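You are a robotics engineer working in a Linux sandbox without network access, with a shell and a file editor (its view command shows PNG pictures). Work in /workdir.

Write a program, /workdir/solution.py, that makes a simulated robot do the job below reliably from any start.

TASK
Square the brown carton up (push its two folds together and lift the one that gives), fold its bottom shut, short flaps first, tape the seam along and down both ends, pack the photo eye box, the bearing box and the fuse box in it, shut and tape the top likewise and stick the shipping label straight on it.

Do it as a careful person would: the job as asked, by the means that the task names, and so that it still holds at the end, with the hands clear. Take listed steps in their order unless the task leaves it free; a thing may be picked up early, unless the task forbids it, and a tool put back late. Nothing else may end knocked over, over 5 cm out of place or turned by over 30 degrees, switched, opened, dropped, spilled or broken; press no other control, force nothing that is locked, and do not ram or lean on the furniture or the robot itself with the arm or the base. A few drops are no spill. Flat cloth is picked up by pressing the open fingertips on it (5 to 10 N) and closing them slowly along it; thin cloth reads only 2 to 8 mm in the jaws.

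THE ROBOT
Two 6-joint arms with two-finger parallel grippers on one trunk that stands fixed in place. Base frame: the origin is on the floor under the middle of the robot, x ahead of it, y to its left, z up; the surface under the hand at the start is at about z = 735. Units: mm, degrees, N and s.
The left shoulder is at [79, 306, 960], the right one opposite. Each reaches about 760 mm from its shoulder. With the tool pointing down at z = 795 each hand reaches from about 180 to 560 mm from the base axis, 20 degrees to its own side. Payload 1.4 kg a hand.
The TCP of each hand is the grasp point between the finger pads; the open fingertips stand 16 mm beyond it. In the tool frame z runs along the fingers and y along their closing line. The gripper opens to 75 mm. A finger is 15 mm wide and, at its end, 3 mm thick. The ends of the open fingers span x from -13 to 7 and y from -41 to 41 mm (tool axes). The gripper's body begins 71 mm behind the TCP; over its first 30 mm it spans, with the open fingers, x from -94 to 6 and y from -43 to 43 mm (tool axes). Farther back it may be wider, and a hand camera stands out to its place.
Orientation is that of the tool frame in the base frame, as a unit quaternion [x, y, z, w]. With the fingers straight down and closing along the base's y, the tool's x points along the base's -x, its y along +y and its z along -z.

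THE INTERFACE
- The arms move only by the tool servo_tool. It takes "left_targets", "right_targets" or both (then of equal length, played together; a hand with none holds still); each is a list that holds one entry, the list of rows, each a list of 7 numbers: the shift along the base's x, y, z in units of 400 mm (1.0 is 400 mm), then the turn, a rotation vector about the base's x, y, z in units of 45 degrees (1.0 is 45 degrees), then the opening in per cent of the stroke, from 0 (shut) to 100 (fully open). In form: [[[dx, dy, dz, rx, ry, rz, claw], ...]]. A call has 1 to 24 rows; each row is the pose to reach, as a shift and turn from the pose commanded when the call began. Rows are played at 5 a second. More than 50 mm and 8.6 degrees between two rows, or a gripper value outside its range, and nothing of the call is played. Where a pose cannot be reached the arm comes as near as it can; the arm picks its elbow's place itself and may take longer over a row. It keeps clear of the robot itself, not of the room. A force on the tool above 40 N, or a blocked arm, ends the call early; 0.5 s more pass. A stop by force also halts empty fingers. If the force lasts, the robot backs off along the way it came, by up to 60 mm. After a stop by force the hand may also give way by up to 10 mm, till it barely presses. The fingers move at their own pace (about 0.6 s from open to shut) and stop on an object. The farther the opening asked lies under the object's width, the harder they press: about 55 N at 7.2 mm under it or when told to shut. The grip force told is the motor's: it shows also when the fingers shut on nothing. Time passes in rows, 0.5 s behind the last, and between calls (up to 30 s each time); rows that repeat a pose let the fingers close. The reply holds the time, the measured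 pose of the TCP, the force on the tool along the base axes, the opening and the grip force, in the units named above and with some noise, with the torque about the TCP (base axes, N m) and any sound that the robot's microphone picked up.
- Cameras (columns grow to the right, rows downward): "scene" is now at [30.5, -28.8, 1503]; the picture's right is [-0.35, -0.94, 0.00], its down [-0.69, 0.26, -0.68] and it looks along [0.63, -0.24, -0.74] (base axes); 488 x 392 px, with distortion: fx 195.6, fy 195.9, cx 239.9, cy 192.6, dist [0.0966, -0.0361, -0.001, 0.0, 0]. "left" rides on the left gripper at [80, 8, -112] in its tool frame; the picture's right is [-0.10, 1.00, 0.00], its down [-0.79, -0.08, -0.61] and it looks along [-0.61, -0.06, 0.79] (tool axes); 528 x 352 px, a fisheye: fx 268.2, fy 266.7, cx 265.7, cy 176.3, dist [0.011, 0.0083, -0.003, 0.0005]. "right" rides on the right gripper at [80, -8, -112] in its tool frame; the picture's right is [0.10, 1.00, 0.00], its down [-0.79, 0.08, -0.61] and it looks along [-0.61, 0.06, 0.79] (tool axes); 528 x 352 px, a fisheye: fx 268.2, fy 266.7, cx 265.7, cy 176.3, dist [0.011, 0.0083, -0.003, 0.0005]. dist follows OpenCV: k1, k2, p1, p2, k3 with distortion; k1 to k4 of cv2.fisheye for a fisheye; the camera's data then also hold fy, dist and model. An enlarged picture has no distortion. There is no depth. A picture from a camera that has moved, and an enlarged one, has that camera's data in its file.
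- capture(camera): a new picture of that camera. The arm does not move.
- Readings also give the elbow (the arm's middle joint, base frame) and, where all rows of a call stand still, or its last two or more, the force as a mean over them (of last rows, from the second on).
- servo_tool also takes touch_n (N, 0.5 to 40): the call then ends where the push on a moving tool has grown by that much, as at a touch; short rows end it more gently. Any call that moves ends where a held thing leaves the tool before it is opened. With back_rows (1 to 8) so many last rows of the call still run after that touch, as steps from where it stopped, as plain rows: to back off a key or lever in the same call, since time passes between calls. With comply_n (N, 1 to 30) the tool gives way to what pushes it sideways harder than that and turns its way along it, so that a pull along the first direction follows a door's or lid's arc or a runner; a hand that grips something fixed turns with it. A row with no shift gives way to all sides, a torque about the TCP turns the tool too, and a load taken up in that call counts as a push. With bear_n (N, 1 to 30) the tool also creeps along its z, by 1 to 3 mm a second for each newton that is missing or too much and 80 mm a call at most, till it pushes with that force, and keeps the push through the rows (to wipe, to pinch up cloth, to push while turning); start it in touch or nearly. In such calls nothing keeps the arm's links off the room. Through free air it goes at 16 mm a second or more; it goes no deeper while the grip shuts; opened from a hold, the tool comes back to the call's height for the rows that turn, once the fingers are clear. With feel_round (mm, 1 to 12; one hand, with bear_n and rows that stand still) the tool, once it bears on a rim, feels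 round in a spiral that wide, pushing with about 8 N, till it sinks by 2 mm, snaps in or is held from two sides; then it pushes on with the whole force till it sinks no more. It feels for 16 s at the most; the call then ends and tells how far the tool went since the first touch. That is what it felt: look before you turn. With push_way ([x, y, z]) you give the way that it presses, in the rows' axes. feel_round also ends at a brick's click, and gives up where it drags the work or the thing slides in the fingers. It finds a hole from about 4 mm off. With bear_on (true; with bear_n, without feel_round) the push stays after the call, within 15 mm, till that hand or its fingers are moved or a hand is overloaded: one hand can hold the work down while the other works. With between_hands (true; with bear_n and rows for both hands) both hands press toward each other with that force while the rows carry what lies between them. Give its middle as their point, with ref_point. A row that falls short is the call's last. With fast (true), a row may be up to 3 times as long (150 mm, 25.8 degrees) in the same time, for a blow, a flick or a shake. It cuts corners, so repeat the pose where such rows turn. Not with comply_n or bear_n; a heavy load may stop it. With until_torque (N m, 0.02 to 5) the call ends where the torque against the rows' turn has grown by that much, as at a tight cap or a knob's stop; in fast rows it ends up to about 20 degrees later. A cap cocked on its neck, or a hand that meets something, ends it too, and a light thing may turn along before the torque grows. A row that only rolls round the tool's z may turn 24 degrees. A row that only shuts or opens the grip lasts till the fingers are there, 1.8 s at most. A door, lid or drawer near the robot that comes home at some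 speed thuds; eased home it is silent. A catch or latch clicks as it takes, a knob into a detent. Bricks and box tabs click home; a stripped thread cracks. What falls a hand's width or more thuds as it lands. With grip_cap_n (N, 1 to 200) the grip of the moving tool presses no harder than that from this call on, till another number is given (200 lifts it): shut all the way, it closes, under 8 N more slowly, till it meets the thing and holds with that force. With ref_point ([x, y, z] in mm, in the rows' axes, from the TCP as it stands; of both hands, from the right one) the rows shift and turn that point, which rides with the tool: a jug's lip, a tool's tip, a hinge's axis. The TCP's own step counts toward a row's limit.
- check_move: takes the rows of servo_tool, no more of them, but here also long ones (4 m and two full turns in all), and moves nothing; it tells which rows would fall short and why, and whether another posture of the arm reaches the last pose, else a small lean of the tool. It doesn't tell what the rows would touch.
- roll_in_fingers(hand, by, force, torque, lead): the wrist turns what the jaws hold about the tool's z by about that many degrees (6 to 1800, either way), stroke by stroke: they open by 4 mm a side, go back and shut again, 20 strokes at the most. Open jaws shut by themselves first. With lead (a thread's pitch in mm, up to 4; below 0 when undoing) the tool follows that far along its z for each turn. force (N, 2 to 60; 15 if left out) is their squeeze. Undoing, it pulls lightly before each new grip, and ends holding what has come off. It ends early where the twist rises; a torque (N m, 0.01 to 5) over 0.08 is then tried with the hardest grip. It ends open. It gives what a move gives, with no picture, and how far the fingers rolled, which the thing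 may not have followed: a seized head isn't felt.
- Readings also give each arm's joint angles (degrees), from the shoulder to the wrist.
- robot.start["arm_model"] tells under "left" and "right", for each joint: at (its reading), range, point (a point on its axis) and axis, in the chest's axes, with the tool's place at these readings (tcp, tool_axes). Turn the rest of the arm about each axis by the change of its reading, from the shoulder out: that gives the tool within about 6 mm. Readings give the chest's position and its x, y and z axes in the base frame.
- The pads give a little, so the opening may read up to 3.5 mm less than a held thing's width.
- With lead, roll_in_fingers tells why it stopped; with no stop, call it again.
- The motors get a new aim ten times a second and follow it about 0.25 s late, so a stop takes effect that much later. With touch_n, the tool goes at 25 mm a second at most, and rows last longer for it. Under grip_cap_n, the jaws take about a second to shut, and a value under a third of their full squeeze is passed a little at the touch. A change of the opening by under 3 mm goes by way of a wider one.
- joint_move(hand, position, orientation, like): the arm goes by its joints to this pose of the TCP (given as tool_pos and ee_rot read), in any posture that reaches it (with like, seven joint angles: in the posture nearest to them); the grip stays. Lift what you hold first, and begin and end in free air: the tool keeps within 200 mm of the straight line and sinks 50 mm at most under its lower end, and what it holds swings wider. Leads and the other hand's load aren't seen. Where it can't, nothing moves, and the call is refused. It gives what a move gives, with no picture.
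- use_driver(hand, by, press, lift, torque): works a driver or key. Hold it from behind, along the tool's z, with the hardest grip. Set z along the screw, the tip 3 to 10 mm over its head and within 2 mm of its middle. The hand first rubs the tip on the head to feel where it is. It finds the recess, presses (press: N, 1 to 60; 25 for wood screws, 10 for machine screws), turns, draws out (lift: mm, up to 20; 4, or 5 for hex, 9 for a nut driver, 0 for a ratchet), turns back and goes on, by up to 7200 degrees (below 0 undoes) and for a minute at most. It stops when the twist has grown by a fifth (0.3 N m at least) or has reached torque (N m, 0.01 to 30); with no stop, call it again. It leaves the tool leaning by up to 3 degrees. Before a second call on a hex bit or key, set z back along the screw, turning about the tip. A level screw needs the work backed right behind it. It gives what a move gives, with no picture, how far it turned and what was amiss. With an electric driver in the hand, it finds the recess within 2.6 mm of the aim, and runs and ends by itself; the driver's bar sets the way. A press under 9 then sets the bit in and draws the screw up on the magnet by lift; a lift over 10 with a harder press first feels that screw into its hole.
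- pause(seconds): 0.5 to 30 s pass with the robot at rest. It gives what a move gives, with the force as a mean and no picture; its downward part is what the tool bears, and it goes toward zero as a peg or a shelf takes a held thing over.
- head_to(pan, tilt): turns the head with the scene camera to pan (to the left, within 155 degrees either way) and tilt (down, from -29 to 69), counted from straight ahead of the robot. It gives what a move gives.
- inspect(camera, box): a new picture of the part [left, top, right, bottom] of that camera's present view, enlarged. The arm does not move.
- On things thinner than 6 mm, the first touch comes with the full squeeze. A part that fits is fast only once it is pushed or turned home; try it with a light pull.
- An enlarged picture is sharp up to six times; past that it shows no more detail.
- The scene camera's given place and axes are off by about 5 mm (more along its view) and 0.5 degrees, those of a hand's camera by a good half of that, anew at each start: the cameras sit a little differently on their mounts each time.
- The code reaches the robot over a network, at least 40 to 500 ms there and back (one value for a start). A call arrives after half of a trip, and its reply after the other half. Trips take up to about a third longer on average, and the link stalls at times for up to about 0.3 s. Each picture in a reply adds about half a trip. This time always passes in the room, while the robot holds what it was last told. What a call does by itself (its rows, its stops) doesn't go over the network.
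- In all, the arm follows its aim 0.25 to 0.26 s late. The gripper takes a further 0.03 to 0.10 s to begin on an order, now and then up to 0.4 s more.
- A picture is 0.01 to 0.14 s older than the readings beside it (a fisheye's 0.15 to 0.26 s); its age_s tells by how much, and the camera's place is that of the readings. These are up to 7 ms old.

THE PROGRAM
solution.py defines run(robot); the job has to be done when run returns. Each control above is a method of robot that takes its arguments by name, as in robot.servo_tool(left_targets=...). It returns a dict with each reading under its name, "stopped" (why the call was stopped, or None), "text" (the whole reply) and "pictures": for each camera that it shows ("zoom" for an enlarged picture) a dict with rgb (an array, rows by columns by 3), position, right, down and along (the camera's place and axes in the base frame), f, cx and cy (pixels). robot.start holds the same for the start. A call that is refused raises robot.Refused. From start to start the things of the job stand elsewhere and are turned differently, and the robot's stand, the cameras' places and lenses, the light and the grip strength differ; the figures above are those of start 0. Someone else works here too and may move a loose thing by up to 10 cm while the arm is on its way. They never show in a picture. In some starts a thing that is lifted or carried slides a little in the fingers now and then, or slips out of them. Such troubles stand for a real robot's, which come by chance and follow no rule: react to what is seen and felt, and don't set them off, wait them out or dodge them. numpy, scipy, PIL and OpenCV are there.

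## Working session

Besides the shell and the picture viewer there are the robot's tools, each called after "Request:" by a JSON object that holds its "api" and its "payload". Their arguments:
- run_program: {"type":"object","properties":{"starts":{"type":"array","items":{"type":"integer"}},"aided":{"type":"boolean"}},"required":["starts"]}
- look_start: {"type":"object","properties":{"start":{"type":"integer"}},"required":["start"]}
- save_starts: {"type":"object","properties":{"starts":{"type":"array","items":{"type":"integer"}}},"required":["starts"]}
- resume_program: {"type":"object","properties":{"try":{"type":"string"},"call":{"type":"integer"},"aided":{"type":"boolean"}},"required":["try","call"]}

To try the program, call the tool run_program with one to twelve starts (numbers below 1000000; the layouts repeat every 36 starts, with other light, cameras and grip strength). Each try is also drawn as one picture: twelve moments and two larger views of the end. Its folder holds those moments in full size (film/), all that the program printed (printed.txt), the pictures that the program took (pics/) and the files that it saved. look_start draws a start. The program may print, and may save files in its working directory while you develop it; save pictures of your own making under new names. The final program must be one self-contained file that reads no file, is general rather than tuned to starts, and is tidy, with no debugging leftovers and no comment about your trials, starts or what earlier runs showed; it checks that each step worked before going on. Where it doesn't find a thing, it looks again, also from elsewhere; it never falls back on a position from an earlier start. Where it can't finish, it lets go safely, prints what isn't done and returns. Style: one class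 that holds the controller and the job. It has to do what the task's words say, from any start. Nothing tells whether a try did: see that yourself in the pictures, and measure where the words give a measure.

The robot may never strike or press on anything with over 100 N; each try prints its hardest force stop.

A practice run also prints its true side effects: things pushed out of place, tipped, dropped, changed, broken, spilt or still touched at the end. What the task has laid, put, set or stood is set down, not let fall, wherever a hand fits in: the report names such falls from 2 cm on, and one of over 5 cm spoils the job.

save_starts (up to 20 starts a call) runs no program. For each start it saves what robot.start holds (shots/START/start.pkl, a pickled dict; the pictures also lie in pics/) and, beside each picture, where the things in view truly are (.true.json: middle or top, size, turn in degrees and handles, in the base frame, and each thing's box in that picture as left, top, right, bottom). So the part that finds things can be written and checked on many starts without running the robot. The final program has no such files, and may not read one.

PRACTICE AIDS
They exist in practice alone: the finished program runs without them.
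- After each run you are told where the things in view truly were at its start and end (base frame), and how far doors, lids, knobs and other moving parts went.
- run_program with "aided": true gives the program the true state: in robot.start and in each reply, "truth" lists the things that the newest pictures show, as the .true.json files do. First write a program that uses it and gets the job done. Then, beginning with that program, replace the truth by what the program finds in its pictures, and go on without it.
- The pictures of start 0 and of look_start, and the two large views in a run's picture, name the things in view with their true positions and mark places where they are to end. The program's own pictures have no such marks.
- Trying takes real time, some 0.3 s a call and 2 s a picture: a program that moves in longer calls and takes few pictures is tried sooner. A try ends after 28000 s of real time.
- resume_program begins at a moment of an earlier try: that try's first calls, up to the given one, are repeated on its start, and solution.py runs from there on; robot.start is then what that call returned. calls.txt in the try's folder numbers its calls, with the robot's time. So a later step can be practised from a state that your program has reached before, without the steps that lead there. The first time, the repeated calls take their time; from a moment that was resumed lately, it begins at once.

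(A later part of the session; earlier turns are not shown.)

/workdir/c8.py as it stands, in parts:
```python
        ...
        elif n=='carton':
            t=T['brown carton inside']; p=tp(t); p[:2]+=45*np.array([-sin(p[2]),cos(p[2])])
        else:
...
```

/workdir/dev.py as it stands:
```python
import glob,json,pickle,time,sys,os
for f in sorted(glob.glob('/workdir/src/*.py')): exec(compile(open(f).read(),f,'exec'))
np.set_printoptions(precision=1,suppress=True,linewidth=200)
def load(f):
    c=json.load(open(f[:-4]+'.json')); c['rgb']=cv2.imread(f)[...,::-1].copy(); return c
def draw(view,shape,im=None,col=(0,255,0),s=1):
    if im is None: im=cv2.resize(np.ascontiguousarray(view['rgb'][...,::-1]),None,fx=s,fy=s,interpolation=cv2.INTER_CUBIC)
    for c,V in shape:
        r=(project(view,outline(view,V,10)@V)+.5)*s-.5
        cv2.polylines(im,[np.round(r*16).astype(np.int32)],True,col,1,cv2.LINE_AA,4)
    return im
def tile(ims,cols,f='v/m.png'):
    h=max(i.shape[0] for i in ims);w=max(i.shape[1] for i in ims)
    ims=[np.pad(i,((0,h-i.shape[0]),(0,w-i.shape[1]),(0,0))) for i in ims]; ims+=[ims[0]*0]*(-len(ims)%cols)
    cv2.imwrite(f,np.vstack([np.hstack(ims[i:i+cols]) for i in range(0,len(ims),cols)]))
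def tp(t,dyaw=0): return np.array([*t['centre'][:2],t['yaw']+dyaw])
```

```bash
cd /workdir; cat c6.py c7.py; python - <<'E'
import json,glob
for f in glob.glob('shots/5/pics/*.true.json'):
    print(f); 
    for t in json.load(open(f))['things']: print('  ',t)
E
nproc; free -g
```

```text
from dev import *
out={}; ims=[]
for s in [27,26,8,1,13,32,21,16,2]:
    L=pickle.load(open(f'runs/036_start{s}/log.pkl','rb')); T=L['truth']; M=view_of(L['scene']); W=[view_of(v) for v in L['views']]
    V=dict(zip(['carton',*BOXES,'label','tape gun'],map(view_of,L['close'].values()))); P={}
    for n in V:
        yaws={'label':range(-60,61,6),'carton':range(-160,20,6)}.get(n,range(0,180 if n in BOXES else 360,6))
        P[n]=settle(V[n],n,np.array(max(scan(v,MARKS[n],(150,950),(-850,250 if s in(27,26,32,16) else 345),yaws) for v in W+[M])[1]))[0]
    def model(x): return [(dict(V[n],pose=V[n]['pose']@nudge(x[:6])),placed(on_table(*p),SHAPES[n])) for n,p in zip(V,x[6:].reshape(-1,3))]
    x,q,I=fit(model,np.r_[np.zeros(6),np.ravel(list(P.values()))],[5,7,9,.5,.5,.5]+[30,30,10]*6,(8,8,4,2,2))
    P=dict(zip(V,x[6:].reshape(-1,3)))
    tr=np.array([tp(T[{'carton':'brown carton','label':'shipping label','tape gun':'red tape gun'}.get(n,n)],90*(n=='label')) for n in V]); e=x[6:].reshape(-1,3)
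    a=(e[:,0]+1j*e[:,1]); b=tr[:,0]+1j*tr[:,1]; k=((b-b.mean())*np.conj(a-a.mean())).sum()/(abs(a-a.mean())**2).sum(); r=(a-a.mean())*k/abs(k)-(b-b.mean())
    print(s,'q%.2f scale %.4f rot %.2f'%(q,abs(k),np.degrees(np.angle(k))),'res',abs(r),'dyaw',wrap(e[:,2]-tr[:,2],90))
    shape=sum((placed(on_table(*P[n]),SHAPES[n]) for n in P),[]); o=''; out[s]=[]
    for i,H in enumerate(L['hand']):
        h=H['h']; v=view_of(H['cam']); pose,q,I=locate(v,shape); o+=f' {q:.2f}'
        tool=shift(*H['r'][h+'_tool_pos']); tool[:3,:3]=Rotation.from_quat(H['r'][h+'_ee_rot']).as_matrix(); tool=tool@shift(z=TIP)
        out[s].append(dict(h=h,tool=tool,given=v['pose'],pose=pose,q=q,I=I,cmd=H['cmd']))
        if s==21: ims.append(cv2.resize(draw(dict(v,pose=pose),shape),None,fx=.74,fy=.74,interpolation=cv2.INTER_AREA))
    print('   ',o)
pickle.dump(out,open('hand.pkl','wb')); tile(ims,4)
from dev import *
D=pickle.load(open('hand.pkl','rb'))
def calib(h,V,prior,slack=(.7,.15)):
    q=np.array([solve_arm(h,v['given']@inverse(mount[h]))[0] for v in V])
    Ws=[np.linalg.cholesky(inverse(inverse(v['I']+1e-6*np.eye(6))*4+np.diag(np.repeat(slack,3)**2))).T for v in V]
    def res(e):
        P=true_pose(h,q,e)@mount[h]@nudge(e[9:])
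        return np.r_[np.concatenate([W@six_of(inverse(v['pose'])@p) for W,v,p in zip(Ws,V,P)]),e/prior]
    f=least_squares(res,np.zeros(15),loss='soft_l1',f_scale=2); return f.x,f
mount={}
for h in SIDE:
    M=np.array([six_of(inverse(v['tool'])@v['given']) for s in D for v in D[s] if v['h']==h]); mount[h]=nudge(np.median(M,0)); print(h,np.median(M,0).round(2).tolist(),M.std(0).round(2).tolist())
prior=np.array([1,1,1,5,5,3,20,20,20,2.5,2.5,2.5,.35,.35,.35]); R=[]
for s in D:
  for h in SIDE:
    V=[v for v in D[s] if v['h']==h]; e,f=calib(h,V,prior); E=[]
    for i,v in enumerate(V):
        e2,_=calib(h,V[:i]+V[i+1:],prior); q=solve_arm(h,v['given']@inverse(mount[h]))[0]
        seen=v['pose']@inverse(mount[h]@nudge(e2[9:])); E.append(origin(seen)-origin(true_pose(h,q,e2)))
    C=inverse(f.jac.T@f.jac); q=solve_arm(h,shift(420,-120 if h=='right' else 0,800)@turn(Z,-30*SIDE[h])@turn(Y,-30)@DOWN)[0]
    J=np.array([origin(true_pose(h,q,e+d))-origin(true_pose(h,q,e)) for d in np.eye(15)*.01]).T/.01
    print(s,h[0],e,'loo',np.sqrt(np.mean(np.square(E),0)),'chi %.2f'%np.sqrt(np.mean(f.fun**2)),'sd',np.sqrt(np.diag(J@C@J.T))); R.append(e)
print(np.mean(R,0),np.std(R,0))
shots/5/pics/000_scene.true.json
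   {'name': 'photo eye box', 'centre': [316.0, 145.0, 754.0], 'size': [98.0, 48.0, 38.0], 'yaw': -156.0, 'tilt': 0, 'foot_top_z': [735.0, 773.0], 'box': [182, 206, 205, 233]}
   {'name': 'brown carton inside', 'top': [409.0, -192.0, 813.0], 'size': [208.0, 138.0], 'yaw': -87.0}
   {'name': 'bearing box', 'centre': [392.0, -16.0, 750.0], 'size': [54.0, 54.0, 30.0], 'yaw': 7.0, 'tilt': 0, 'foot_top_z': [735.0, 765.0], 'box': [227, 189, 241, 206]}
   {'name': 'fuse box', 'centre': [335.0, 261.0, 748.0], 'size': [66.0, 40.0, 26.0], 'yaw': 106.0, 'tilt': 0, 'foot_top_z': [735.0, 761.0], 'box': [153, 209, 174, 226]}
   {'name': 'shipping label', 'centre': [576.0, 67.0, 810.0], 'size': [76.0, 114.0, 0.0], 'yaw': -94.0, 'tilt': 0, 'foot_top_z': [809.0, 811.0], 'box': [214, 157, 219, 166]}
   {'name': 'brown carton front bottom flap', 'centre': [365.0, -194.0, 737.0], 'handles': [[333.0, -160.0, 737.0]], 'moves': 'turns', 'axis': [-0.06, 1.0, 0.0], 'pivot': [403.0, -192.0, 737.0], 'now': 0.0, 'shut_open': [90.0, 0.0], 'box': [249, 192, 303, 214]}
   {'name': 'brown carton left bottom flap', 'centre': [367.0, -159.0, 743.0], 'handles': [[339.0, -184.0, 744.0]], 'moves': 'turns', 'axis': [0.06, -1.0, 0.03], 'pivot': [405.0, -157.0, 743.0], 'now': 0.0, 'shut_open': [90.0, 0.0], 'box': [249, 190, 286, 212]}
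   {'name': 'brown carton back bottom flap', 'centre': [374.0, -344.0, 746.0], 'handles': [[346.0, -381.0, 746.0]], 'moves': 'turns', 'axis': [0.06, -1.0, 0.0], 'pivot': [412.0, -342.0, 746.0], 'now': 0.0, 'shut_open': [90.0, 0.0], 'box': [284, 184, 339, 208]}
   {'name': 'brown carton left wall', 'centre': [452.0, -154.0, 743.0], 'moves': 'turns', 'axis': [-1.0, -0.06, 0.0], 'pivot': [456.0, -229.0, 744.0], 'now': 2.0, 'shut_open': [90.0, 0.0], 'box': [244, 172, 282, 196]}
   {'name': 'brown carton back wall', 'centre': [462.0, -339.0, 746.0], 'moves': 'turns', 'axis': [-1.0, -0.06, 0.0], 'pivot': [469.0, -449.0, 744.0], 'now': 178.0, 'shut_open': [90.0, 0.0], 'box': [277, 165, 334, 192]}
   {'name': 'brown carton left top flap', 'centre': [537.0, -149.0, 743.0], 'handles': [[566.0, -147.0, 743.0]], 'moves': 'turns', 'axis': [-0.06, 1.0, -0.03], 'pivot': [499.0, -151.0, 743.0], 'now': 0.0, 'shut_open': [90.0, 0.0], 'box': [242, 159, 277, 177]}
   {'name': 'brown carton front top flap', 'centre': [543.0, -184.0, 737.0], 'handles': [[572.0, -182.0, 737.0]], 'moves': 'turns', 'axis': [0.06, -1.0, 0.0], 'pivot': [504.0, -186.0, 737.0], 'now': 0.0, 'shut_open': [90.0, 0.0]}
   {'name': 'brown carton back top flap', 'centre': [551.0, -334.0, 746.0], 'handles': [[581.0, -332.0, 746.0]], 'moves': 'turns', 'axis': [-0.06, 1.0, 0.0], 'pivot': [513.0, -336.0, 746.0], 'now': 0.0, 'shut_open': [90.0, 0.0], 'box': [274, 152, 324, 171]}
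   {'name': 'label feeder', 'centre': [602.0, 65.0, 772.0], 'size': [120.0, 118.0, 75.0], 'yaw': -94.0, 'tilt': 0, 'foot_top_z': [735.0, 810.0], 'box': [219, 156, 224, 167]}
   {'name': 'red tape gun', 'centre': [466.0, -577.0, 764.0], 'size': [307.0, 125.0, 58.0], 'yaw': 34.0, 'tilt': 0, 'foot_top_z': [735.0, 793.0], 'handles': [[398.0, -643.0, 764.0]], 'box': [336, 139, 378, 183]}
   {'name': 'carton leaflet', 'centre': [753.0, -242.0, 868.0], 'size': [420.0, 193.0, 265.0], 'yaw': -93.0, 'tilt': 0, 'foot_top_z': [735.0, 1000.0], 'box': [227, 69, 333, 148]}
shots/5/pics/000_right.true.json
   {'name': 'photo eye box', 'centre': [316.0, 145.0, 754.0], 'size': [98.0, 48.0, 38.0], 'yaw': -156.0, 'tilt': 0, 'foot_top_z': [735.0, 773.0], 'box': [473, 54, 533, 140]}
   {'name': 'brown carton inside', 'top': [409.0, -192.0, 813.0], 'size': [208.0, 138.0], 'yaw': -87.0}
   {'name': 'bearing box', 'centre': [392.0, -16.0, 750.0], 'size': [54.0, 54.0, 30.0], 'yaw': 7.0, 'tilt': 0, 'foot_top_z': [735.0, 765.0], 'box': [381, 103, 432, 151]}
   {'name': 'fuse box', 'centre': [335.0, 261.0, 748.0], 'size': [66.0, 40.0, 26.0], 'yaw': 106.0, 'tilt': 0, 'foot_top_z': [735.0, 761.0], 'box': [513, 99, 554, 139]}
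   {'name': 'shipping label', 'centre': [576.0, 67.0, 810.0], 'size': [76.0, 114.0, 0.0], 'yaw': -94.0, 'tilt': 0, 'foot_top_z': [809.0, 811.0], 'box': [404, 218, 453, 265]}
   {'name': 'brown carton front bottom flap', 'centre': [365.0, -194.0, 737.0], 'handles': [[333.0, -160.0, 737.0]], 'moves': 'turns', 'axis': [-0.06, 1.0, 0.0], 'pivot': [403.0, -192.0, 737.0], 'now': 0.0, 'shut_open': [90.0, 0.0], 'box': [193, 65, 371, 121]}
   {'name': 'brown carton left bottom flap', 'centre': [367.0, -159.0, 743.0], 'handles': [[339.0, -184.0, 744.0]], 'moves': 'turns', 'axis': [0.06, -1.0, 0.03], 'pivot': [405.0, -157.0, 743.0], 'now': 0.0, 'shut_open': [90.0, 0.0], 'box': [252, 67, 372, 126]}
   {'name': 'brown carton back bottom flap', 'centre': [374.0, -344.0, 746.0], 'handles': [[346.0, -381.0, 746.0]], 'moves': 'turns', 'axis': [0.06, -1.0, 0.0], 'pivot': [412.0, -342.0, 746.0], 'now': 0.0, 'shut_open': [90.0, 0.0], 'box': [89, 63, 250, 129]}
   {'name': 'brown carton left wall', 'centre': [452.0, -154.0, 743.0], 'moves': 'turns', 'axis': [-1.0, -0.06, 0.0], 'pivot': [456.0, -229.0, 744.0], 'now': 2.0, 'shut_open': [90.0, 0.0], 'box': [252, 121, 363, 179]}
   {'name': 'brown carton back wall', 'centre': [462.0, -339.0, 746.0], 'moves': 'turns', 'axis': [-1.0, -0.06, 0.0], 'pivot': [469.0, -449.0, 744.0], 'now': 178.0, 'shut_open': [90.0, 0.0], 'box': [104, 118, 254, 181]}
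   {'name': 'brown carton left top flap', 'centre': [537.0, -149.0, 743.0], 'handles': [[566.0, -147.0, 743.0]], 'moves': 'turns', 'axis': [-0.06, 1.0, -0.03], 'pivot': [499.0, -151.0, 743.0], 'now': 0.0, 'shut_open': [90.0, 0.0], 'box': [255, 179, 323, 214]}
   {'name': 'brown carton front top flap', 'centre': [543.0, -184.0, 737.0], 'handles': [[572.0, -182.0, 737.0]], 'moves': 'turns', 'axis': [0.06, -1.0, 0.0], 'pivot': [504.0, -186.0, 737.0], 'now': 0.0, 'shut_open': [90.0, 0.0], 'box': [252, 179, 257, 212]}
   {'name': 'brown carton back top flap', 'centre': [551.0, -334.0, 746.0], 'handles': [[581.0, -332.0, 746.0]], 'moves': 'turns', 'axis': [-0.06, 1.0, 0.0], 'pivot': [513.0, -336.0, 746.0], 'now': 0.0, 'shut_open': [90.0, 0.0], 'box': [126, 180, 253, 216]}
   {'name': 'label feeder', 'centre': [602.0, 65.0, 772.0], 'size': [120.0, 118.0, 75.0], 'yaw': -94.0, 'tilt': 0, 'foot_top_z': [735.0, 810.0], 'box': [377, 200, 452, 274]}
   {'name': 'red tape gun', 'centre': [466.0, -577.0, 764.0], 'size': [307.0, 125.0, 58.0], 'yaw': 34.0, 'tilt': 0, 'foot_top_z': [735.0, 793.0], 'handles': [[398.0, -643.0, 764.0]], 'box': [-13, 69, 111, 234]}
   {'name': 'carton leaflet', 'centre': [753.0, -242.0, 868.0], 'size': [420.0, 193.0, 265.0], 'yaw': -93.0, 'tilt': 0, 'foot_top_z': [735.0, 1000.0], 'box': [102, 226, 359, 388]}
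shots/5/pics/000_left.true.json
   {'name': 'photo eye box', 'centre': [316.0, 145.0, 754.0], 'size': [98.0, 48.0, 38.0], 'yaw': -156.0, 'tilt': 0, 'foot_top_z': [735.0, 773.0], 'box': [300, 55, 372, 149]}
   {'name': 'brown carton inside', 'top': [409.0, -192.0, 813.0], 'size': [208.0, 138.0], 'yaw': -87.0}
   {'name': 'bearing box', 'centre': [392.0, -16.0, 750.0], 'size': [54.0, 54.0, 30.0], 'yaw': 7.0, 'tilt': 0, 'foot_top_z': [735.0, 765.0], 'box': [193, 138, 244, 189]}
   {'name': 'fuse box', 'centre': [335.0, 261.0, 748.0], 'size': [66.0, 40.0, 26.0], 'yaw': 106.0, 'tilt': 0, 'foot_top_z': [735.0, 761.0], 'box': [387, 85, 443, 137]}
   {'name': 'shipping label', 'centre': [576.0, 67.0, 810.0], 'size': [76.0, 114.0, 0.0], 'yaw': -94.0, 'tilt': 0, 'foot_top_z': [809.0, 811.0], 'box': [264, 249, 314, 281]}
   {'name': 'brown carton front bottom flap', 'centre': [365.0, -194.0, 737.0], 'handles': [[333.0, -160.0, 737.0]], 'moves': 'turns', 'axis': [-0.06, 1.0, 0.0], 'pivot': [403.0, -192.0, 737.0], 'now': 0.0, 'shut_open': [90.0, 0.0], 'box': [54, 120, 178, 181]}
   {'name': 'brown carton left bottom flap', 'centre': [367.0, -159.0, 743.0], 'handles': [[339.0, -184.0, 744.0]], 'moves': 'turns', 'axis': [0.06, -1.0, 0.03], 'pivot': [405.0, -157.0, 743.0], 'now': 0.0, 'shut_open': [90.0, 0.0], 'box': [81, 125, 178, 186]}
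   {'name': 'brown carton back bottom flap', 'centre': [374.0, -344.0, 746.0], 'handles': [[346.0, -381.0, 746.0]], 'moves': 'turns', 'axis': [0.06, -1.0, 0.0], 'pivot': [412.0, -342.0, 746.0], 'now': 0.0, 'shut_open': [90.0, 0.0], 'box': [9, 144, 99, 200]}
   {'name': 'brown carton left wall', 'centre': [452.0, -154.0, 743.0], 'moves': 'turns', 'axis': [-1.0, -0.06, 0.0], 'pivot': [456.0, -229.0, 744.0], 'now': 2.0, 'shut_open': [90.0, 0.0], 'box': [101, 171, 200, 227]}
   {'name': 'brown carton back wall', 'centre': [462.0, -339.0, 746.0], 'moves': 'turns', 'axis': [-1.0, -0.06, 0.0], 'pivot': [469.0, -449.0, 744.0], 'now': 178.0, 'shut_open': [90.0, 0.0], 'box': [28, 181, 127, 238]}
   {'name': 'brown carton left top flap', 'centre': [537.0, -149.0, 743.0], 'handles': [[566.0, -147.0, 743.0]], 'moves': 'turns', 'axis': [-0.06, 1.0, -0.03], 'pivot': [499.0, -151.0, 743.0], 'now': 0.0, 'shut_open': [90.0, 0.0], 'box': [196, 215, 210, 245]}
   {'name': 'brown carton front top flap', 'centre': [543.0, -184.0, 737.0], 'handles': [[572.0, -182.0, 737.0]], 'moves': 'turns', 'axis': [0.06, -1.0, 0.0], 'pivot': [504.0, -186.0, 737.0], 'now': 0.0, 'shut_open': [90.0, 0.0]}
   {'name': 'brown carton back top flap', 'centre': [551.0, -334.0, 746.0], 'handles': [[581.0, -332.0, 746.0]], 'moves': 'turns', 'axis': [-0.06, 1.0, 0.0], 'pivot': [513.0, -336.0, 746.0], 'now': 0.0, 'shut_open': [90.0, 0.0], 'box': [54, 219, 127, 259]}
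   {'name': 'label feeder', 'centre': [602.0, 65.0, 772.0], 'size': [120.0, 118.0, 75.0], 'yaw': -94.0, 'tilt': 0, 'foot_top_z': [735.0, 810.0], 'box': [252, 227, 327, 295]}
   {'name': 'red tape gun', 'centre': [466.0, -577.0, 764.0], 'size': [307.0, 125.0, 58.0], 'yaw': 34.0, 'tilt': 0, 'foot_top_z': [735.0, 793.0], 'handles': [[398.0, -643.0, 764.0]], 'box': [-39, 178, 58, 273]}
   {'name': 'carton leaflet', 'centre': [753.0, -242.0, 868.0], 'size': [420.0, 193.0, 265.0], 'yaw': -93.0, 'tilt': 0, 'foot_top_z': [735.0, 1000.0], 'box': [51, 249, 255, 406]}
2
               total        used        free      shared  buff/cache   available
Mem:               3           0           3           0           0           3
Swap:              0           0           0
```

```bash
cd /workdir; ls runs; for n in 013 018 019 021 024 025; do echo "######## $n"; awk '/^def run/{p=1} p' runs/${n}_start28/solution.py; done
```

```text
002_start1
004_start0
005_start0
006_start0
007_start0
008_start10
008_start28
009_start28
010_start28
011_start28
012_start28
013_start28
014_start28
015_start28
016_start28
017_start28
018_start28
019_start28
020_start28
021_start28
022_start28
023_start28
024_start28
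025_start28
026_start28
027_start28
028_start28
029_start28
030_start28
031_start28
032_start28
033_start28
034_start28
035_start28
036_start1
036_start13
036_start16
036_start19
036_start2
036_start21
036_start26
036_start27
036_start32
036_start34
036_start4
036_start8
######## 013
def run(robot):
    b=begin(robot,None,6); b.load('009_start28/a')
    C=np.array([411,-150,800.])
    RL=rot(X,-28)@DOWN; RR=rot(X,28)@DOWN
    zr=741
    b.mv(left=([411,-8,737],RL),right=([411,-396,zr],RR),hold=2,step=8)
    b.mv(left=([411,-18,736.5],RL),right=([411,-383,743],RR),hold=2,step=4)
    A=np.array([411,-17.5,736.5]); Bh=np.array([411,-235,738.5])
    def at(th,f,r=148):
        P=Bh+r*np.array([0,-np.cos(np.radians(th)),np.sin(np.radians(th))]); u=unit(A-P)
        return (A,rot(X,-28-max(0,th-45)*.4)@DOWN,0,-u*f-Z),(P,rot(X,28+min(th,60)*.25)@DOWN,0,u*f+.5*Z)
    def do(*l):
        w=[at(*a) for a in l]; b.mv(left=[x[0] for x in w],right=[x[1] for x in w],hold=2,step=10)
    do((1,5),(2,10));do((4,16));b.show(C);do((6,20));b.show(C)
    do((12,14),(20,8));b.show(C)
    do((30,5),(45,4),(60,3));b.show(C)
    do((75,3),(90,3));b.show(C);b.mark()
    b.mv(left=([411,10,737],),right=([411,-330,890],),step=10,hold=5);b.show(C)
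    b.end()
######## 018
def run(robot):
    b=begin(robot,'013_start28',20)
    C=np.array([411,-110,800.])
    A=np.array([411,-18,737]); Bh=np.array([411,-238,738.5])
    RL=rot(X,-62)@DOWN
    def at(th,f,r=146,el=None):
        c,s=np.cos(np.radians(th)),np.sin(np.radians(th)); n=np.array([0,s,c])
        P=Bh+r*np.array([0,-c,s])-n*1; u=unit(A-P) if el is None else np.array([0,np.cos(np.radians(el)),-np.sin(np.radians(el))])
        return (P,rot(X,np.interp(th,[30,90,150],[45,43,10]))@DOWN,0,u*f)
    b.mv(left=(A,RL,0,[0,-3,-1.5]),right=at(95,4),hold=1,step=10)
    b.mv(right=[at(t,4) for t in (105,115)],hold=2,step=10); b.show(C)
    b.mv(right=[at(t,4) for t in (122,)],hold=2,step=10); b.show(C); b.mark()
    b.mv(left=(A+[0,110,10],),right=at(122,4,el=70),hold=1); b.show(C)
    b.mv(right=[at(t,4,el=75) for t in (130,140)],hold=2,step=10); b.show(C); b.mark()
    b.mv(right=[at(t,0) for t in range(130,50,-10)],hold=5,step=15); b.show(C); b.mark()
    b.end()
######## 019
def run(robot):
    b=begin(robot,'018_start28',32)
    C=np.array([419,-121,813.4]); yaw=-2
    b.mv(left=([419,70,850],rot(X,-50)@DOWN),right=([411,-310,870],),hold=0)
    S=lambda *a,**k:(lambda h:squeeze(h,*a,**k))
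    both(b,[S(C+[0,0,30],yaw,160,20,0),S(C,yaw,130,0,0)],hold=1)
    both(b,[S(C,yaw,116,0,0),S(C,yaw,115,0,7)],hold=2,step=8); b.show(C); b.mark()
    def at(a): return S([C[0],C[1],735+8+78.4*cosd(a)+126*sind(a)],yaw,115,a*.92,7,lift=.6)
    both(b,[at(a) for a in range(0,46,5)],hold=1,step=15); b.show(C+[0,0,60])
    both(b,[at(a) for a in range(50,91,5)],hold=1,step=15); b.show(C+[0,0,60])
    C[2]=861
    both(b,[S(C,yaw,115,83,7),S(C,yaw,115,83,0),S(C,yaw,150,70,0)],hold=1,step=10); b.show(C+[0,0,60]); b.mark()
    b.end()
######## 021
def run(robot):
    b=begin(robot,'020_start28',55)
    C=np.array([415.3,-120.3,908.5]); Rz=rot(Z,-1.3)
    def F(al,off=4,t=38,r=55,f=0):
        def w(h):
            n=-SIDE[h]*Rz@Y; u=Z*cosd(al)+n*sind(al); v=n*cosd(al)-Z*sind(al)
            return (C-n*110+u*r-v*(3.4+off),Rz@rot(X,-SIDE[h]*t)@rot(Z,-SIDE[h]*75)@DOWN,0,v*f)
        return w
    both(b,[F(a,t=np.interp(a,[90,140],[38,30]),f=1.5) for a in range(70,141,10)],hold=2,step=15); b.show(C,400)
    robot2=b.robot; robot2.pause(seconds=15); b.show(C,400)
    both(b,[F(a,8,t=35) for a in range(130,30,-15)],hold=2,step=20); b.show(C,400)
    robot2.pause(seconds=10); b.show(C,400); b.mark()
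    R0=rot(Y,-18)@DOWN
    def G(a,z=965,g=40): return (C*[1,1,0]+rot(Z,a-1.3)@[-76.7,0,z],rot(Z,90+a-1.3)@R0,g)
    b.mv(left=([400,120,990],),right=([400,-200,1020],))
    jv(b,left=([300,250,950],DOWN),right=G(0,1010))
    b.mv(right=G(0),hold=1); b.mv(right=G(0,g=0),hold=3,grip_cap_n=25)
    b.mv(right=[G(a,g=0) for a in range(0,-89,-8)],hold=2,step=12); b.show(C,450)
    b.mv(right=G(-88),hold=2);b.mv(right=G(-88,1010),hold=1); b.show(C,450); b.mark()
    b.end()
######## 024
def run(robot):
    b=begin(robot,'023_start28',53)
    C=np.array([415.3,-122,908.5]); F=lambda *a,**k:crease(C,-2,*a,**k)
    both(b,[F(a) for a in (70,90,110,120,130,140,150,162)],hold=15,step=15); b.show(C,400)
    both(b,[F(a,back=5,slack=10) for a in (140,125,110,90,70,50)],hold=2,step=20); b.show(C,400); b.mark()
    R0=rot(Y,-18)@DOWN
    def G(a,z=965,g=40): return (C*[1,1,0]+rot(Z,a-1.7)@[-76.7,0,z],rot(Z,90+a-1.7)@R0,g)
    b.mv(left=([380,60,1000],),right=([380,-240,1020],))
    jv(b,left=([300,250,950],DOWN),right=G(0,1015))
    b.mv(right=G(0),hold=1); b.mv(right=G(0,g=0),hold=3,grip_cap_n=25)
    b.mv(right=[G(a,g=0) for a in range(0,-89,-8)],hold=2,step=12)
    b.mv(right=G(-88),hold=2);b.mv(right=G(-88,1015),hold=1); b.show(C,450); b.mark()
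    C=np.array([415,-121,912]); Rz=rot(Z,0)
    def F(al,off=4,t=38,r=55,f=0):
        def w(h):
            n=-SIDE[h]*Rz@Y; u=Z*cosd(al)+n*sind(al); v=n*cosd(al)-Z*sind(al)
            return (C-n*75+u*r-v*(3.4+off),Rz@rot(X,-SIDE[h]*t)@DOWN,0,v*f)
        return w
    b.mv(right=([400,-250,1015],),grip_cap_n=200)
    jv(b,left=F(0,50)('left'),right=F(0,50)('right'))
    both(b,[F(0,10)],hold=1)
    both(b,[F(a,f=min(4,a/10)) for a in range(0,41,10)],hold=2,step=10); b.show(C,400); b.mark()
    both(b,[F(a,f=6,r=50,off=2) for a in range(50,91,10)],hold=2,step=10); b.show(C,400)
    b.robot.pause(seconds=8); b.mark()
    both(b,[F(a,8) for a in range(75,10,-15)],hold=2,step=20); b.show(C,400); b.mark()
    b.end()
######## 025
def run(robot):
    b=begin(robot,'024_start28',76)
    C=np.array([412,-119,915.4]); d=-rot(Z,1.5)@X
    RL=rot(Z,-48)@rot(Y,-40)@DOWN
    def H(y,z,f,x=-45,g=55): return (C+[x,y,z],RL,g,-Z*f)
    b.mv(left=[(C+[0,40,35],),(C+[-10,60,65],)])
    b.mv(left=[H(25,65,0),H(17,50,0)],hold=1)
    b.mv(left=[H(10,35,3),H(4,20,6),H(0,8,9),H(0,0,14)],hold=2,step=8); b.show(C,400)
    b.mv(right=[(C+[0,-50,40],),(C+[0,-160,60],)]); b.show(C,400); b.mark()
    G=rot(Z,10); r=np.array([440,-536,764.])+G@ROLLER
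    jv(b,right=gun_at(G,r+Z*110,g=70,w=0))
    b.mv(right=gun_at(G,r,g=70,w=0),step=15,hold=1)
    b.mv(right=gun_at(G,r,w=0),hold=4)
    b.mv(right=[gun_at(G,r+Z*5),gun_at(G,r+Z*150)],hold=1)
    jv(b,right=[gun_at(gunR(-rot(Z,-15)@X,50),np.array([540,-400,900.]))])
    b.mv(right=[gun_at(gunR(d,65),C-d*160+[0,-120,-10]),gun_at(gunR(d,70),C-d*150+[0,0,-45])],hold=2)
    gshow(b,C+[30,0,50],d,600); b.mark()
    b.end()
```

```bash
cd /workdir; for n in 029 030 031 032 033 034 035; do echo "######## $n"; awk '/^def run/{p=1} p' runs/${n}_start28/solution.py; done
```

```text
######## 029
def run(robot):
    b=begin(robot,'028_start28',116)
    C=np.array([412.5,-123,912.]); d=-rot(Z,1.)@X
    def at(s,z,th,fs=0,fz=0): return gun_at(gunR(d,th),C+d*s+Z*(z+4),d*fs+Z*fz)
    b.mv(right=[at(140,-56,50),at(150,-40,48),at(150,20,48)],hold=1)
    b.mv(left=[(np.array([412,-20,960.]),),(np.array([380,120,1000.]),)],hold=1)
    G=rot(Z,10); r=np.array([440,-536,764.])+G@ROLLER
    jv(b,right=[gun_at(gunR(-rot(Z,-15)@X,50),np.array([440,-400,900.])),gun_at(G,r+Z*110)])
    b.show(C+[-50,0,-20],350)
    b.mv(right=[gun_at(G,r+Z*10),gun_at(G,r,w=2)],step=15,hold=2)
    b.mv(right=gun_at(G,r,g=70,w=0),hold=3)
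    b.mv(right=gun_at(G,r+Z*110,g=70,w=0),hold=1)
    b.show(r,450); b.mark()
    R=rot(Z,-60)@rot(Y,-45)@DOWN@rot(Z,88)
    jv(b,left=[(np.array([600,-70,975.]),R)],hold=2)
    b.zoom(np.array([526,-120,885]),200,'left')
    jv(b,left=[(np.array([380,150,1000.]),rot(Z,-30)@rot(Y,-30)@DOWN)],hold=2)
    b.end()
######## 030
def run(robot):
    b=begin(robot,'025_start28',90)
    C=np.array([412.5,-123,912.]); d=-rot(Z,1.)@X
    PL,RL=b.want['left']
    def at(s,z,th,fs=0,fz=0): return gun_at(gunR(d,th),C+d*s+Z*(z+4),d*fs+Z*fz)
    def go(*w,hold=1,step=10):
        b.quiet=True
        b.mv(right=[at(*a) for a in w],left=[(PL,RL,55,-Z*16-d*(a[3] if len(a)>3 else 0)*.8) for a in w],hold=hold,step=step); r,th,ln=gun_now(b,d)
        print(f'    s {(r-C)@d:.0f} z {r[2]-4-C[2]:.0f} lat {(r-C)@np.cross(Z,d):.0f} th {th:.0f} lean {ln:.0f} F',b.r['right_ft_force'],'M',b.r['right_moment'],'Fl',b.r['left_ft_force'])
    go((-140,-60,76))
    go((-125.4,-60,76,3))
    for f in (4.5,6,8):
        print('force',f)
        go((-125.4,-60,76,f))
        go((-125.4,-45,76,f))
        go((-125.4,-30,76,f))
        gshow(b,C+[30,0,0],d,400)
        go((-125.4,-30,76,2),(-125.4,-60,76,2))
    b.end()
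######## 031
def run(robot):
    b=begin(robot,'025_start28',90)
    C=np.array([412.5,-120,912.]); d=-rot(Z,1.)@X
    L=[*b.want['left'],55,16]
    def at(s,z,th,fs=0,fz=0): return gun_at(gunR(d,th),C+d*s+Z*(z+2),d*fs+Z*fz)
    def go(*w,hold=1,step=10):
        b.quiet=True
        b.mv(right=[at(*a) for a in w],left=[(*L[:3],-Z*L[3]-d*(a[3] if len(a)>3 else 0)*.8) for a in w],hold=hold,step=step); r,th,ln=gun_now(b,d)
        print(f'    {w[-1]} s {(r-C)@d:.0f} z {r[2]-2-C[2]:.0f} lat {(r-C)@np.cross(Z,d):.0f} th {th:.0f} lean {ln:.0f} M',b.r['right_moment'])
    go((-140,-62,76),(-125.4,-62,76,2),(-125.4,-62,76,6))
    go((-125.4,-30,76,6))
    go((-125.4,-12,76,6))
    go((-125.4,-12,76,1))
    go((-125.4,3,74,1),(-119,14,72,0,-1),(-102,15.4,70,0,-1))
    go((-102,15.4,70,0,-8))
    go((-65,15.4,70,0,-9)); b.mark()
    RL=rot(Z,-65)@rot(Y,-48)@DOWN
    P=np.array([412,-120+66,915.4])
    b.mv(left=[(C+[-50,10,30],None,55),(C+[-40,80,50],RL,0),(P+[0,0,8],RL,0),(P,RL,0,-Z*14)],hold=1,step=15); L=[P,RL,0,14]
    go((-20,15.4,65,0,-9),(40,15.4,55,0,-9),(80,15.4,47,0,-8),step=15); b.mark()
    go((97,15.4,45,0,-7))
    go((100,15.4,45,0,-1))
    go((120,15,43,0,0),(130,2,43),(128,-12,43,-.5))
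    go((125.4,-14,43,-2))
    go((125.4,-14,43,-6))
    go((125.4,-35,43,-6))
    go((125.4,-58,43,-6)); b.mark()
    go((125.4,-58,43,-2))
    go((126,-60,50,-2,-1))
    go((127,-62,56,-2,-2))
    go((140,-60,50),(150,-40,48),(150,20,48))
    b.mv(left=[(np.array([412,-20,960.]),),(np.array([380,120,1000.]),)],hold=1)
    G=rot(Z,10); r=np.array([440,-536,764.])+G@ROLLER
    jv(b,right=[gun_at(gunR(-rot(Z,-15)@X,50),np.array([440,-400,900.])),gun_at(G,r+Z*110)])
    b.show(C+[-50,0,-20],350)
    b.mv(right=[gun_at(G,r+Z*10),gun_at(G,r,w=2)],step=15,hold=2)
    b.mv(right=gun_at(G,r,g=70,w=0),hold=3)
    b.mv(right=gun_at(G,r+Z*110,g=70,w=0),hold=1)
    R=rot(Z,-60)@rot(Y,-45)@DOWN@rot(Z,88)
    jv(b,left=[(np.array([595,-88,975.]),R,100)],hold=2)
    b.zoom(np.array([526,-120,885]),200,'left')
    jv(b,left=[(np.array([380,150,1000.]),rot(Z,-30)@rot(Y,-30)@DOWN)],hold=2); b.mark()
    b.end()
######## 032
def run(robot):
    b=begin(robot,'031_start28',102)
    C=np.array([412.5,-120,912.]); d=-rot(Z,1.)@X
    L=[*b.want['left'],0,16]
    def at(s,z,th,fs=0,fz=0): return gun_at(gunR(d,th),C+d*s+Z*(z+2),d*fs+Z*fz)
    def go(*w,hold=1,step=10):
        b.quiet=True
        b.mv(right=[at(*a) for a in w],left=[(*L[:3],-Z*L[3]-d*(a[3] if len(a)>3 else 0)*.8) for a in w],hold=hold,step=step); r,th,ln=gun_now(b,d)
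        print(f'    {w[-1]} s {(r-C)@d:.0f} z {r[2]-2-C[2]:.0f} lat {(r-C)@np.cross(Z,d):.0f} th {th:.0f} lean {ln:.0f} M',b.r['right_moment'])
        return 'snap' in b.r.get('heard','')
    go((120,17,43,0,0),(133,2,43),(132,-28,43,0,-1))
    go((125.4,-28,43,-2,-1))
    go((125.4,-28,43,-5.5,-1))
    go((125.4,-42,43,-5.5,-1))
    go((125.4,-56,43,-5.5,-1)); b.mark()
    for a in ((125.4,-56,43,-2,-1),(125.4,-56,50,-1.5,-1),(127,-56,55,-1.5,-1),(129,-56,60,-1.5,-1),(129,-64,58,-1.5,-1),(129,-72,57,-1.5,-1)):
        if go(a): break
    b.mark()
    go((140,-60,50),(150,-40,48),(150,20,48))
    b.mv(left=[(np.array([412,-20,960.]),),(np.array([380,120,1000.]),)],hold=1)
    G=rot(Z,10); r=np.array([440,-536,764.])+G@ROLLER
    jv(b,right=[gun_at(gunR(-rot(Z,-15)@X,50),np.array([440,-400,900.])),gun_at(G,r+Z*110)])
    b.show(C+[-50,0,-20],350)
    b.mv(right=[gun_at(G,r+Z*10),gun_at(G,r,w=2)],step=15,hold=2)
    b.mv(right=gun_at(G,r,g=70,w=0),hold=3)
    b.mv(right=gun_at(G,r+Z*110,g=70,w=0),hold=1); b.mark()
    b.end()
######## 033
def run(robot):
    b=begin(robot,'031_start28',123)
    Lb=np.array([586,125,810.]); e=X
    r=b.robot.check_move(left_targets=[[[0,0,0,0,0,0,50]]]); print(r.get('text'))
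    b.zoom(Lb,240)
    R=rot(Y,20)@FWD@rot(Z,-90)
    print(R, ik('left',Lb-e*70,R))
    E=Lb-e*57
    jv(b,left=[(E-e*60+Z*110,R,45),(E-e*35+Z*10,R,45)],hold=2)
    b.cap('left'); b.zoom(Lb,240)
    b.mv(left=[(E-e*10+Z*0,),(E+e*14-Z*1,)],step=10,hold=2); b.zoom(Lb,240); b.mark()
    b.mv(left=[(None,None,0)],hold=5); b.zoom(Lb-e*30,200,'left'); b.mark()
    b.mv(left=[(E+e*10+Z*15,)],step=5,hold=2); b.zoom(Lb,240)
    b.mv(left=[(E-e*10+Z*45,)],step=5,hold=2); b.zoom(Lb,240)
    b.mv(left=[(E-e*60+Z*100,)],step=10,hold=2); b.zoom(Lb-e*30+Z*60,300); b.cap('left'); b.mark()
    print([t for t in b.truth if 'label' in t['name']])
    b.end()
######## 034
def run(robot):
    b=begin(robot,'033_start28',141)
    C=np.array([419,-121,915.4]); A=rot(Z,-35); e=A@X; n=A@Y
    def lab(): print('   ',[(t['centre'],t['yaw'],t['tilt'],t['foot_top_z']) for t in b.truth if 'shipping' in t['name']])
    p,Rc=b.cmd['right']
    try:
        t0=b.r['time_s']; r=b.robot.joint_move(hand='right',position=[float(x) for x in p+[0,0,3]],orientation=[float(x) for x in Rot.from_matrix(Rc).as_quat()]); print('JM',r['time_s']-t0,r['right_tool_pos'],p,r['stopped'],r['text'][-200:]); b.cmd['right']=(p+[0,0,3],Rc)
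    except robot.Refused as x: print('refused',x)
    R=A@rot(Y,22)@FWD@rot(Z,-90); F=C+e*57
    RR=rot(Z,40)@rot(Y,-25)@DOWN
    b.mv(left=[(np.array([440,110,1010.]),)])
    jv(b,left=[(F-e*76+Z*85,R)],right=[(np.array([440,-400,1000.]),RR,0),(F+[-20,-70,60],RR,0)],hold=3); b.zoom(C,300); lab()
    b.mv(left=[(F-e*78+Z*50,R),(F-e*92+Z*30,R)],step=6,hold=2); b.zoom(C,300); lab(); b.mark()
    b.mv(right=[(F-e*12+Z*30,),(F-e*12,RR,0,-Z*5)],step=10,hold=3); b.zoom(C,300); lab()
    b.mv(left=[(F-e*99+Z*9,R)],step=6,hold=2); b.zoom(C,300); lab(); b.mark()
    b.mv(left=[(None,None,14)],hold=3); b.zoom(C,300); lab()
    b.mv(left=[(F-e*130+Z*15,R),(F-e*170+Z*50,R)],step=6,hold=2); b.zoom(C,300); lab(); b.mark()
    b.mv(right=[(F-e*105,RR,0,-Z*5-e*2)],step=10,hold=2)
    b.mv(right=[(F-e*105+Z*30,RR,0),(C+[0,-200,80],)],hold=1); b.zoom(C,300); lab(); b.mark()
    b.end()
######## 035
def run(robot):
    b=begin(robot,'031_start28',123)
    C=np.array([419,-121,861.]); yaw=2
    S=lambda *a,**k:(lambda h:squeeze(h,*a,**k))
    jv(b,left=S(C+[0,0,60],yaw,170,20,0)('left'),right=S(C+[0,0,60],yaw,170,20,0)('right'))
    for h0,h1 in ((126,113.4),(113.4,54.4)):
        C[2]=735+h0
        both(b,[S(C,yaw,105,0,0)],hold=1)
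        both(b,[S(C,yaw,80,0,0),S(C,yaw,79,0,7)],hold=2,step=8)
        def at(a): return S([C[0],C[1],735+10+h0*cosd(a)+h1*sind(a)],yaw,79,a*.92,7,lift=.8)
        both(b,[at(a) for a in range(0,91,5)],hold=1,step=15); b.show(C)
        C[2]=735+h1
        both(b,[S(C,yaw,79,83,7),S(C,yaw,79,83,0),S(C,yaw,112,70,0)],hold=1,step=10); b.show(C); b.mark()
    both(b,[S(C+[0,0,100],yaw,170,50,0)],hold=1)
    jv(b,left=([560,110,1100],rot(Z,-20)@rot(Y,-100)@DOWN,100),right=([560,-200,1100],rot(Z,20)@rot(Y,-100)@DOWN,0),hold=2)
    b.zoom([500,130,1090],300); b.zoom([500,-220,1090],300); b.show(C); b.mark()
    b.end()
```

```bash
cd /workdir; sed -i "s/t=T\['brown carton inside'\]; p=tp(t)/t=T['brown carton inside']; p=np.array([*t['top'][:2],t['yaw']])/" c8.py; python c8.py
```

```text
 0 284 318 |car 459 -256 -82 |tap 474 -583 12 |lab 682 -18 32 |lea 860 -340 -4 (0.89)
 1 194 310 |car 337 -237 -68 |tap 371 -626 3 |lab 568 33 22 |lea 652 -434 1
 2 280 464 |car 452 -105 -106 |tap 506 -518 7 |lab 680 175 -30 |lea 812 -184 4 (0.87)
 3 288 328 |car 487 -222 -78 |tap 514 -654 20 (0.94) |lab 638 -34 -2 |lea 856 -412 8 (0.49)
 4 374 308 |car 483 -238 -92 |tap 606 -598 32 (0.82) |lab 745 -105 19 |lea 952 -448 -4 (0.78)
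 5 192 354 |car 454 -190 -87 |tap 466 -577 34 |lab 576 67 -4 |lea 753 -242 -3
 6 324 202 |car 507 -169 -78 |tap 618 -530 -8 (0.76) |lab 743 64 23 |lea 924 -240 8 (0.77)
 7 230 354 |car 349 -143 -81 |tap 446 -638 -8 (0.79) |lab 594 111 19 |lea 731 -196 -1
 8 186 358 |car 326 -247 -104 |tap 451 -537 0 |lab 557 89 21 |lea 656 -249 0
 9 228 414 |car 348 -129 -69 |tap 542 -470 40 (0.23) |lab 644 93 -6 |lea 733 -236 18
10 224 186 |car 426 -90 -82 |tap 514 -574 -12 (0.90) |lab 601 21 16 |lea 824 -200 0 (0.71)
11 222 304 |car 370 -177 -83 |tap 486 -670 20 (0.87) |lab 564 47 -8 |lea 832 -256 8 (0.89)
12 276 414 |car 414 -122 -64 |tap 510 -458 0 (0.90) |lab 624 86 -17 |lea 884 -304 -4 (0.54)
13 182 474 |car 319 6 -53 |tap 462 -523 13 |lab 570 160 -14 |lea 736 -192 0 (0.86)
14 234 360 |car 462 -180 -103 |tap 506 -548 3 |lab 560 109 -34 |lea 836 -224 4 (0.79)
15 226 306 |car 387 -277 -58 |tap 535 -603 6 |lab 539 87 -8 |lea 780 -280 16 (0.94)
16 194 256 |car 361 -275 -90 |tap 390 -686 10 |lab 536 -25 0 |lea 784 -392 4 (0.88)
17 224 330 |car 411 -225 -90 |tap 446 -618 0 (0.69) |lab 586 25 0 |lea 844 -316 8 (0.70)
18 326 320 |car 511 -225 -90 |tap 550 -614 -20 (0.47) |lab 686 25 0 |lea 944 -312 8 (0.78)
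19 324 360 |car 478 -260 13 |tap 482 -514 -8 (0.95) |lab 607 51 -14 |lea 876 -400 0 (0.87)
20 228 302 |car 393 -208 -89 |tap 442 -590 28 (0.87) |lab 599 -33 33 |lea 764 -372 4 (0.50)
21 190 402 |car 305 -122 -74 |tap 397 -477 1 |lab 527 55 25 |lea 708 -268 8 (1.00)
22 226 418 |car 421 -157 -109 |tap 495 -509 -4 |lab 603 56 19 |lea 804 -280 4 (0.67)
23 192 422 |car 349 -120 -75 |tap 417 -475 12 |lab 557 125 -1 |lea 740 -316 16 (0.37)
24 228 424 |car 514 -95 -91 |tap 610 -506 12 (0.48) |lab 584 169 6 |lea 784 -200 8 (0.62)
25 188 360 |car 337 -215 -75 |tap 442 -557 15 |lab 562 113 -12 |lea 760 -204 -12 (0.75)
26 214 274 |car 456 -352 -130 |tap 425 -672 17 |lab 489 -15 -5 |lea 772 -400 -4 (0.87)
27 188 278 |car 432 -274 -119 |tap 411 -658 -3 |lab 463 0 3 |lea 720 -472 8 (0.89)
28 226 414 |car 411 -125 -90 |tap 530 -470 -4 (0.48) |lab 586 125 0 |lea 820 -208 -4 (0.46)
29 242 352 |car 477 -256 -107 |tap 510 -606 -16 (0.94) |lab 493 109 17 |lea 832 -184 8 (0.87)
30 332 362 |car 511 -175 -90 |tap 514 -578 -16 (0.50) |lab 686 75 0 |lea 956 -280 8 (0.57)
31 282 420 |car 523 -149 -111 |tap 474 -526 -4 (0.82) |lab 636 125 0 |lea 888 -232 4 (0.76)
32 226 264 |car 411 -275 -90 |tap 440 -686 10 |lab 586 -25 0 |lea 836 -392 4 (0.86)
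33 226 314 |car 446 -234 -108 |tap 446 -662 20 (0.70) |lab 617 17 -10 |lea 800 -388 16 (0.46)
34 382 314 |car 533 -237 -105 |tap 570 -554 -12 (0.93) |lab 745 -81 33 |lea 968 -416 16 (0.75)
35 282 312 |car 420 -218 -85 |tap 650 -646 12 (0.39) |lab 649 47 -29 |lea 872 -288 8 (0.69)
```

```bash
cd /workdir; ls runs/035_start28 runs/035_start28/film runs/036_start27 runs/036_start27/pics | head -120; cat runs/035_start28/printed.txt | tail -30
```

```text
runs/035_start28:
calls.txt
film
film.png
pics
printed.txt
solution.py
states.pkl

runs/035_start28/film:
00_213s.png
01_213s.png
02_225s.png
03_225s.png
04_225s.png
05_230s.png
06_230s.png
07_243s.png
08_243s.png
09_243s.png
10_253s.png
11_253s.png

runs/036_start27:
calls.txt
film
film.png
log.pkl
pics
printed.txt
solution.py

runs/036_start27/pics:
000_left.json
000_left.png
000_right.json
000_right.png
000_scene.json
000_scene.png
003_scene.json
003_scene.png
004_zoom.json
004_zoom.png
005_zoom.json
005_zoom.png
006_zoom.json
006_zoom.png
007_zoom.json
007_zoom.png
008_zoom.json
008_zoom.png
009_zoom.json
009_zoom.png
010_zoom.json
010_zoom.png
011_zoom.json
011_zoom.png
014_left.json
014_left.png
016_left.json
016_left.png
018_left.json
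018_left.png
021_left.json
021_left.png
023_left.json
023_left.png
025_left.json
025_left.png
028_left.json
028_left.png
032_left.json
032_left.png
037_right.json
037_right.png
040_right.json
040_right.png
042_right.json
042_right.png
045_right.json
045_right.png
047_right.json
047_right.png
049_right.json
049_right.png
052_right.json
052_right.png
054_right.json
054_right.png
222s l [414.6 -16.7 862.1] e[-1. -1.  1.] F[-0.  0.  1.] w49 r [ 423.6 -226.7  860.6] e[ 1. -1. -0.] F[ 2. -3. -1.] w49
225s l [415.9 -42.3 863.4] e[-0. -0.  2.] F[-2. 10.  1.] w49 r [ 421.8 -200.9  860.6] e[ 0. -1. -0.] F[ 1. -7. -1.] w49
230s l [420.8 -43.8 864.6] e[ 5. -2.  6.] F[-3.  8.  0.] w49 r [ 422.5 -201.4  858.8] e[ 1. -1.  0.] F[ 3. -9. -2.] w49
    Bw=92 bbf=90 bro[420.0, -45.0, 863.0] y-162 t92 btf=1 fbf=90 ftf=0 lbf=91 ltf=1 lw=88 rbf=91 rtf=-0 rw=88
232s l [413.   -8.8 845. ] e[-2.  0. -3.] F[ 2. -0. -0.] w49 r [ 421.  -231.9  846.1] e[-2.  1. -2.] F[1. 1. 0.] w49
    Bw=92 bbf=90 bro[416.0, -43.0, 849.0] y-89 t93 btf=1 fbf=90 ftf=0 lbf=91 ltf=1 lw=88 rtf=-0 rw=88
== call 131 
236s l [416.4 -15.2 849.2] e[1. 1. 1.] F[0. 0. 0.] w49 r [ 423.2 -225.8  847.8] e[ 1.  0. -1.] F[-1.  2.  3.] w49
238s l [413.7 -43.1 849.8] e[-3. -1.  1.] F[-2.  8.  1.] w49 r [ 423.6 -201.8  850.8] e[ 2. -2.  2.] F[ 2. -7.  0.] w49
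243s l [415.5 -44.5 804.5] e[-1. -2.  5.] F[-3.  8.  0.] w49 r [ 425.7 -202.   801.6] e[ 4. -2.  2.] F[-2. -6.  0.] w49
    Bw=92 bbf=90 bro[416.0, -46.0, 806.0] y0 t91 btf=1 fbf=90 ftf=0 lbf=90 lw=88 rbf=90 rtf=-0 rw=88
246s l [413.2  -8.6 786. ] e[-2.  0. -3.] F[ 2. -1. -1.] w49 r [ 421.7 -232.2  786.7] e[-1.  1. -3.] F[ 1.  0. -2.] w49
    Bw=92 bbf=90 bro[413.0, -45.0, 787.0] y1 t90 btf=1 fbf=90 ftf=0 lbf=90 lw=88 rbf=90 rtf=-0 rw=88
== call 137 
248s l [411.2  46.7 888.5] e[-2. -2. -1.] F[ 0. -2.  1.] w49 r [ 423.2 -289.1  886.9] e[-2.  2. -3.] F[ 1.  0. -1.] w49
    Bw=92 bbf=90 bro[413.0, -45.0, 787.0] y1 t90 btf=1 ftf=0 ltf=1 rbf=90 rtf=-0 rw=88
== call 142 
```

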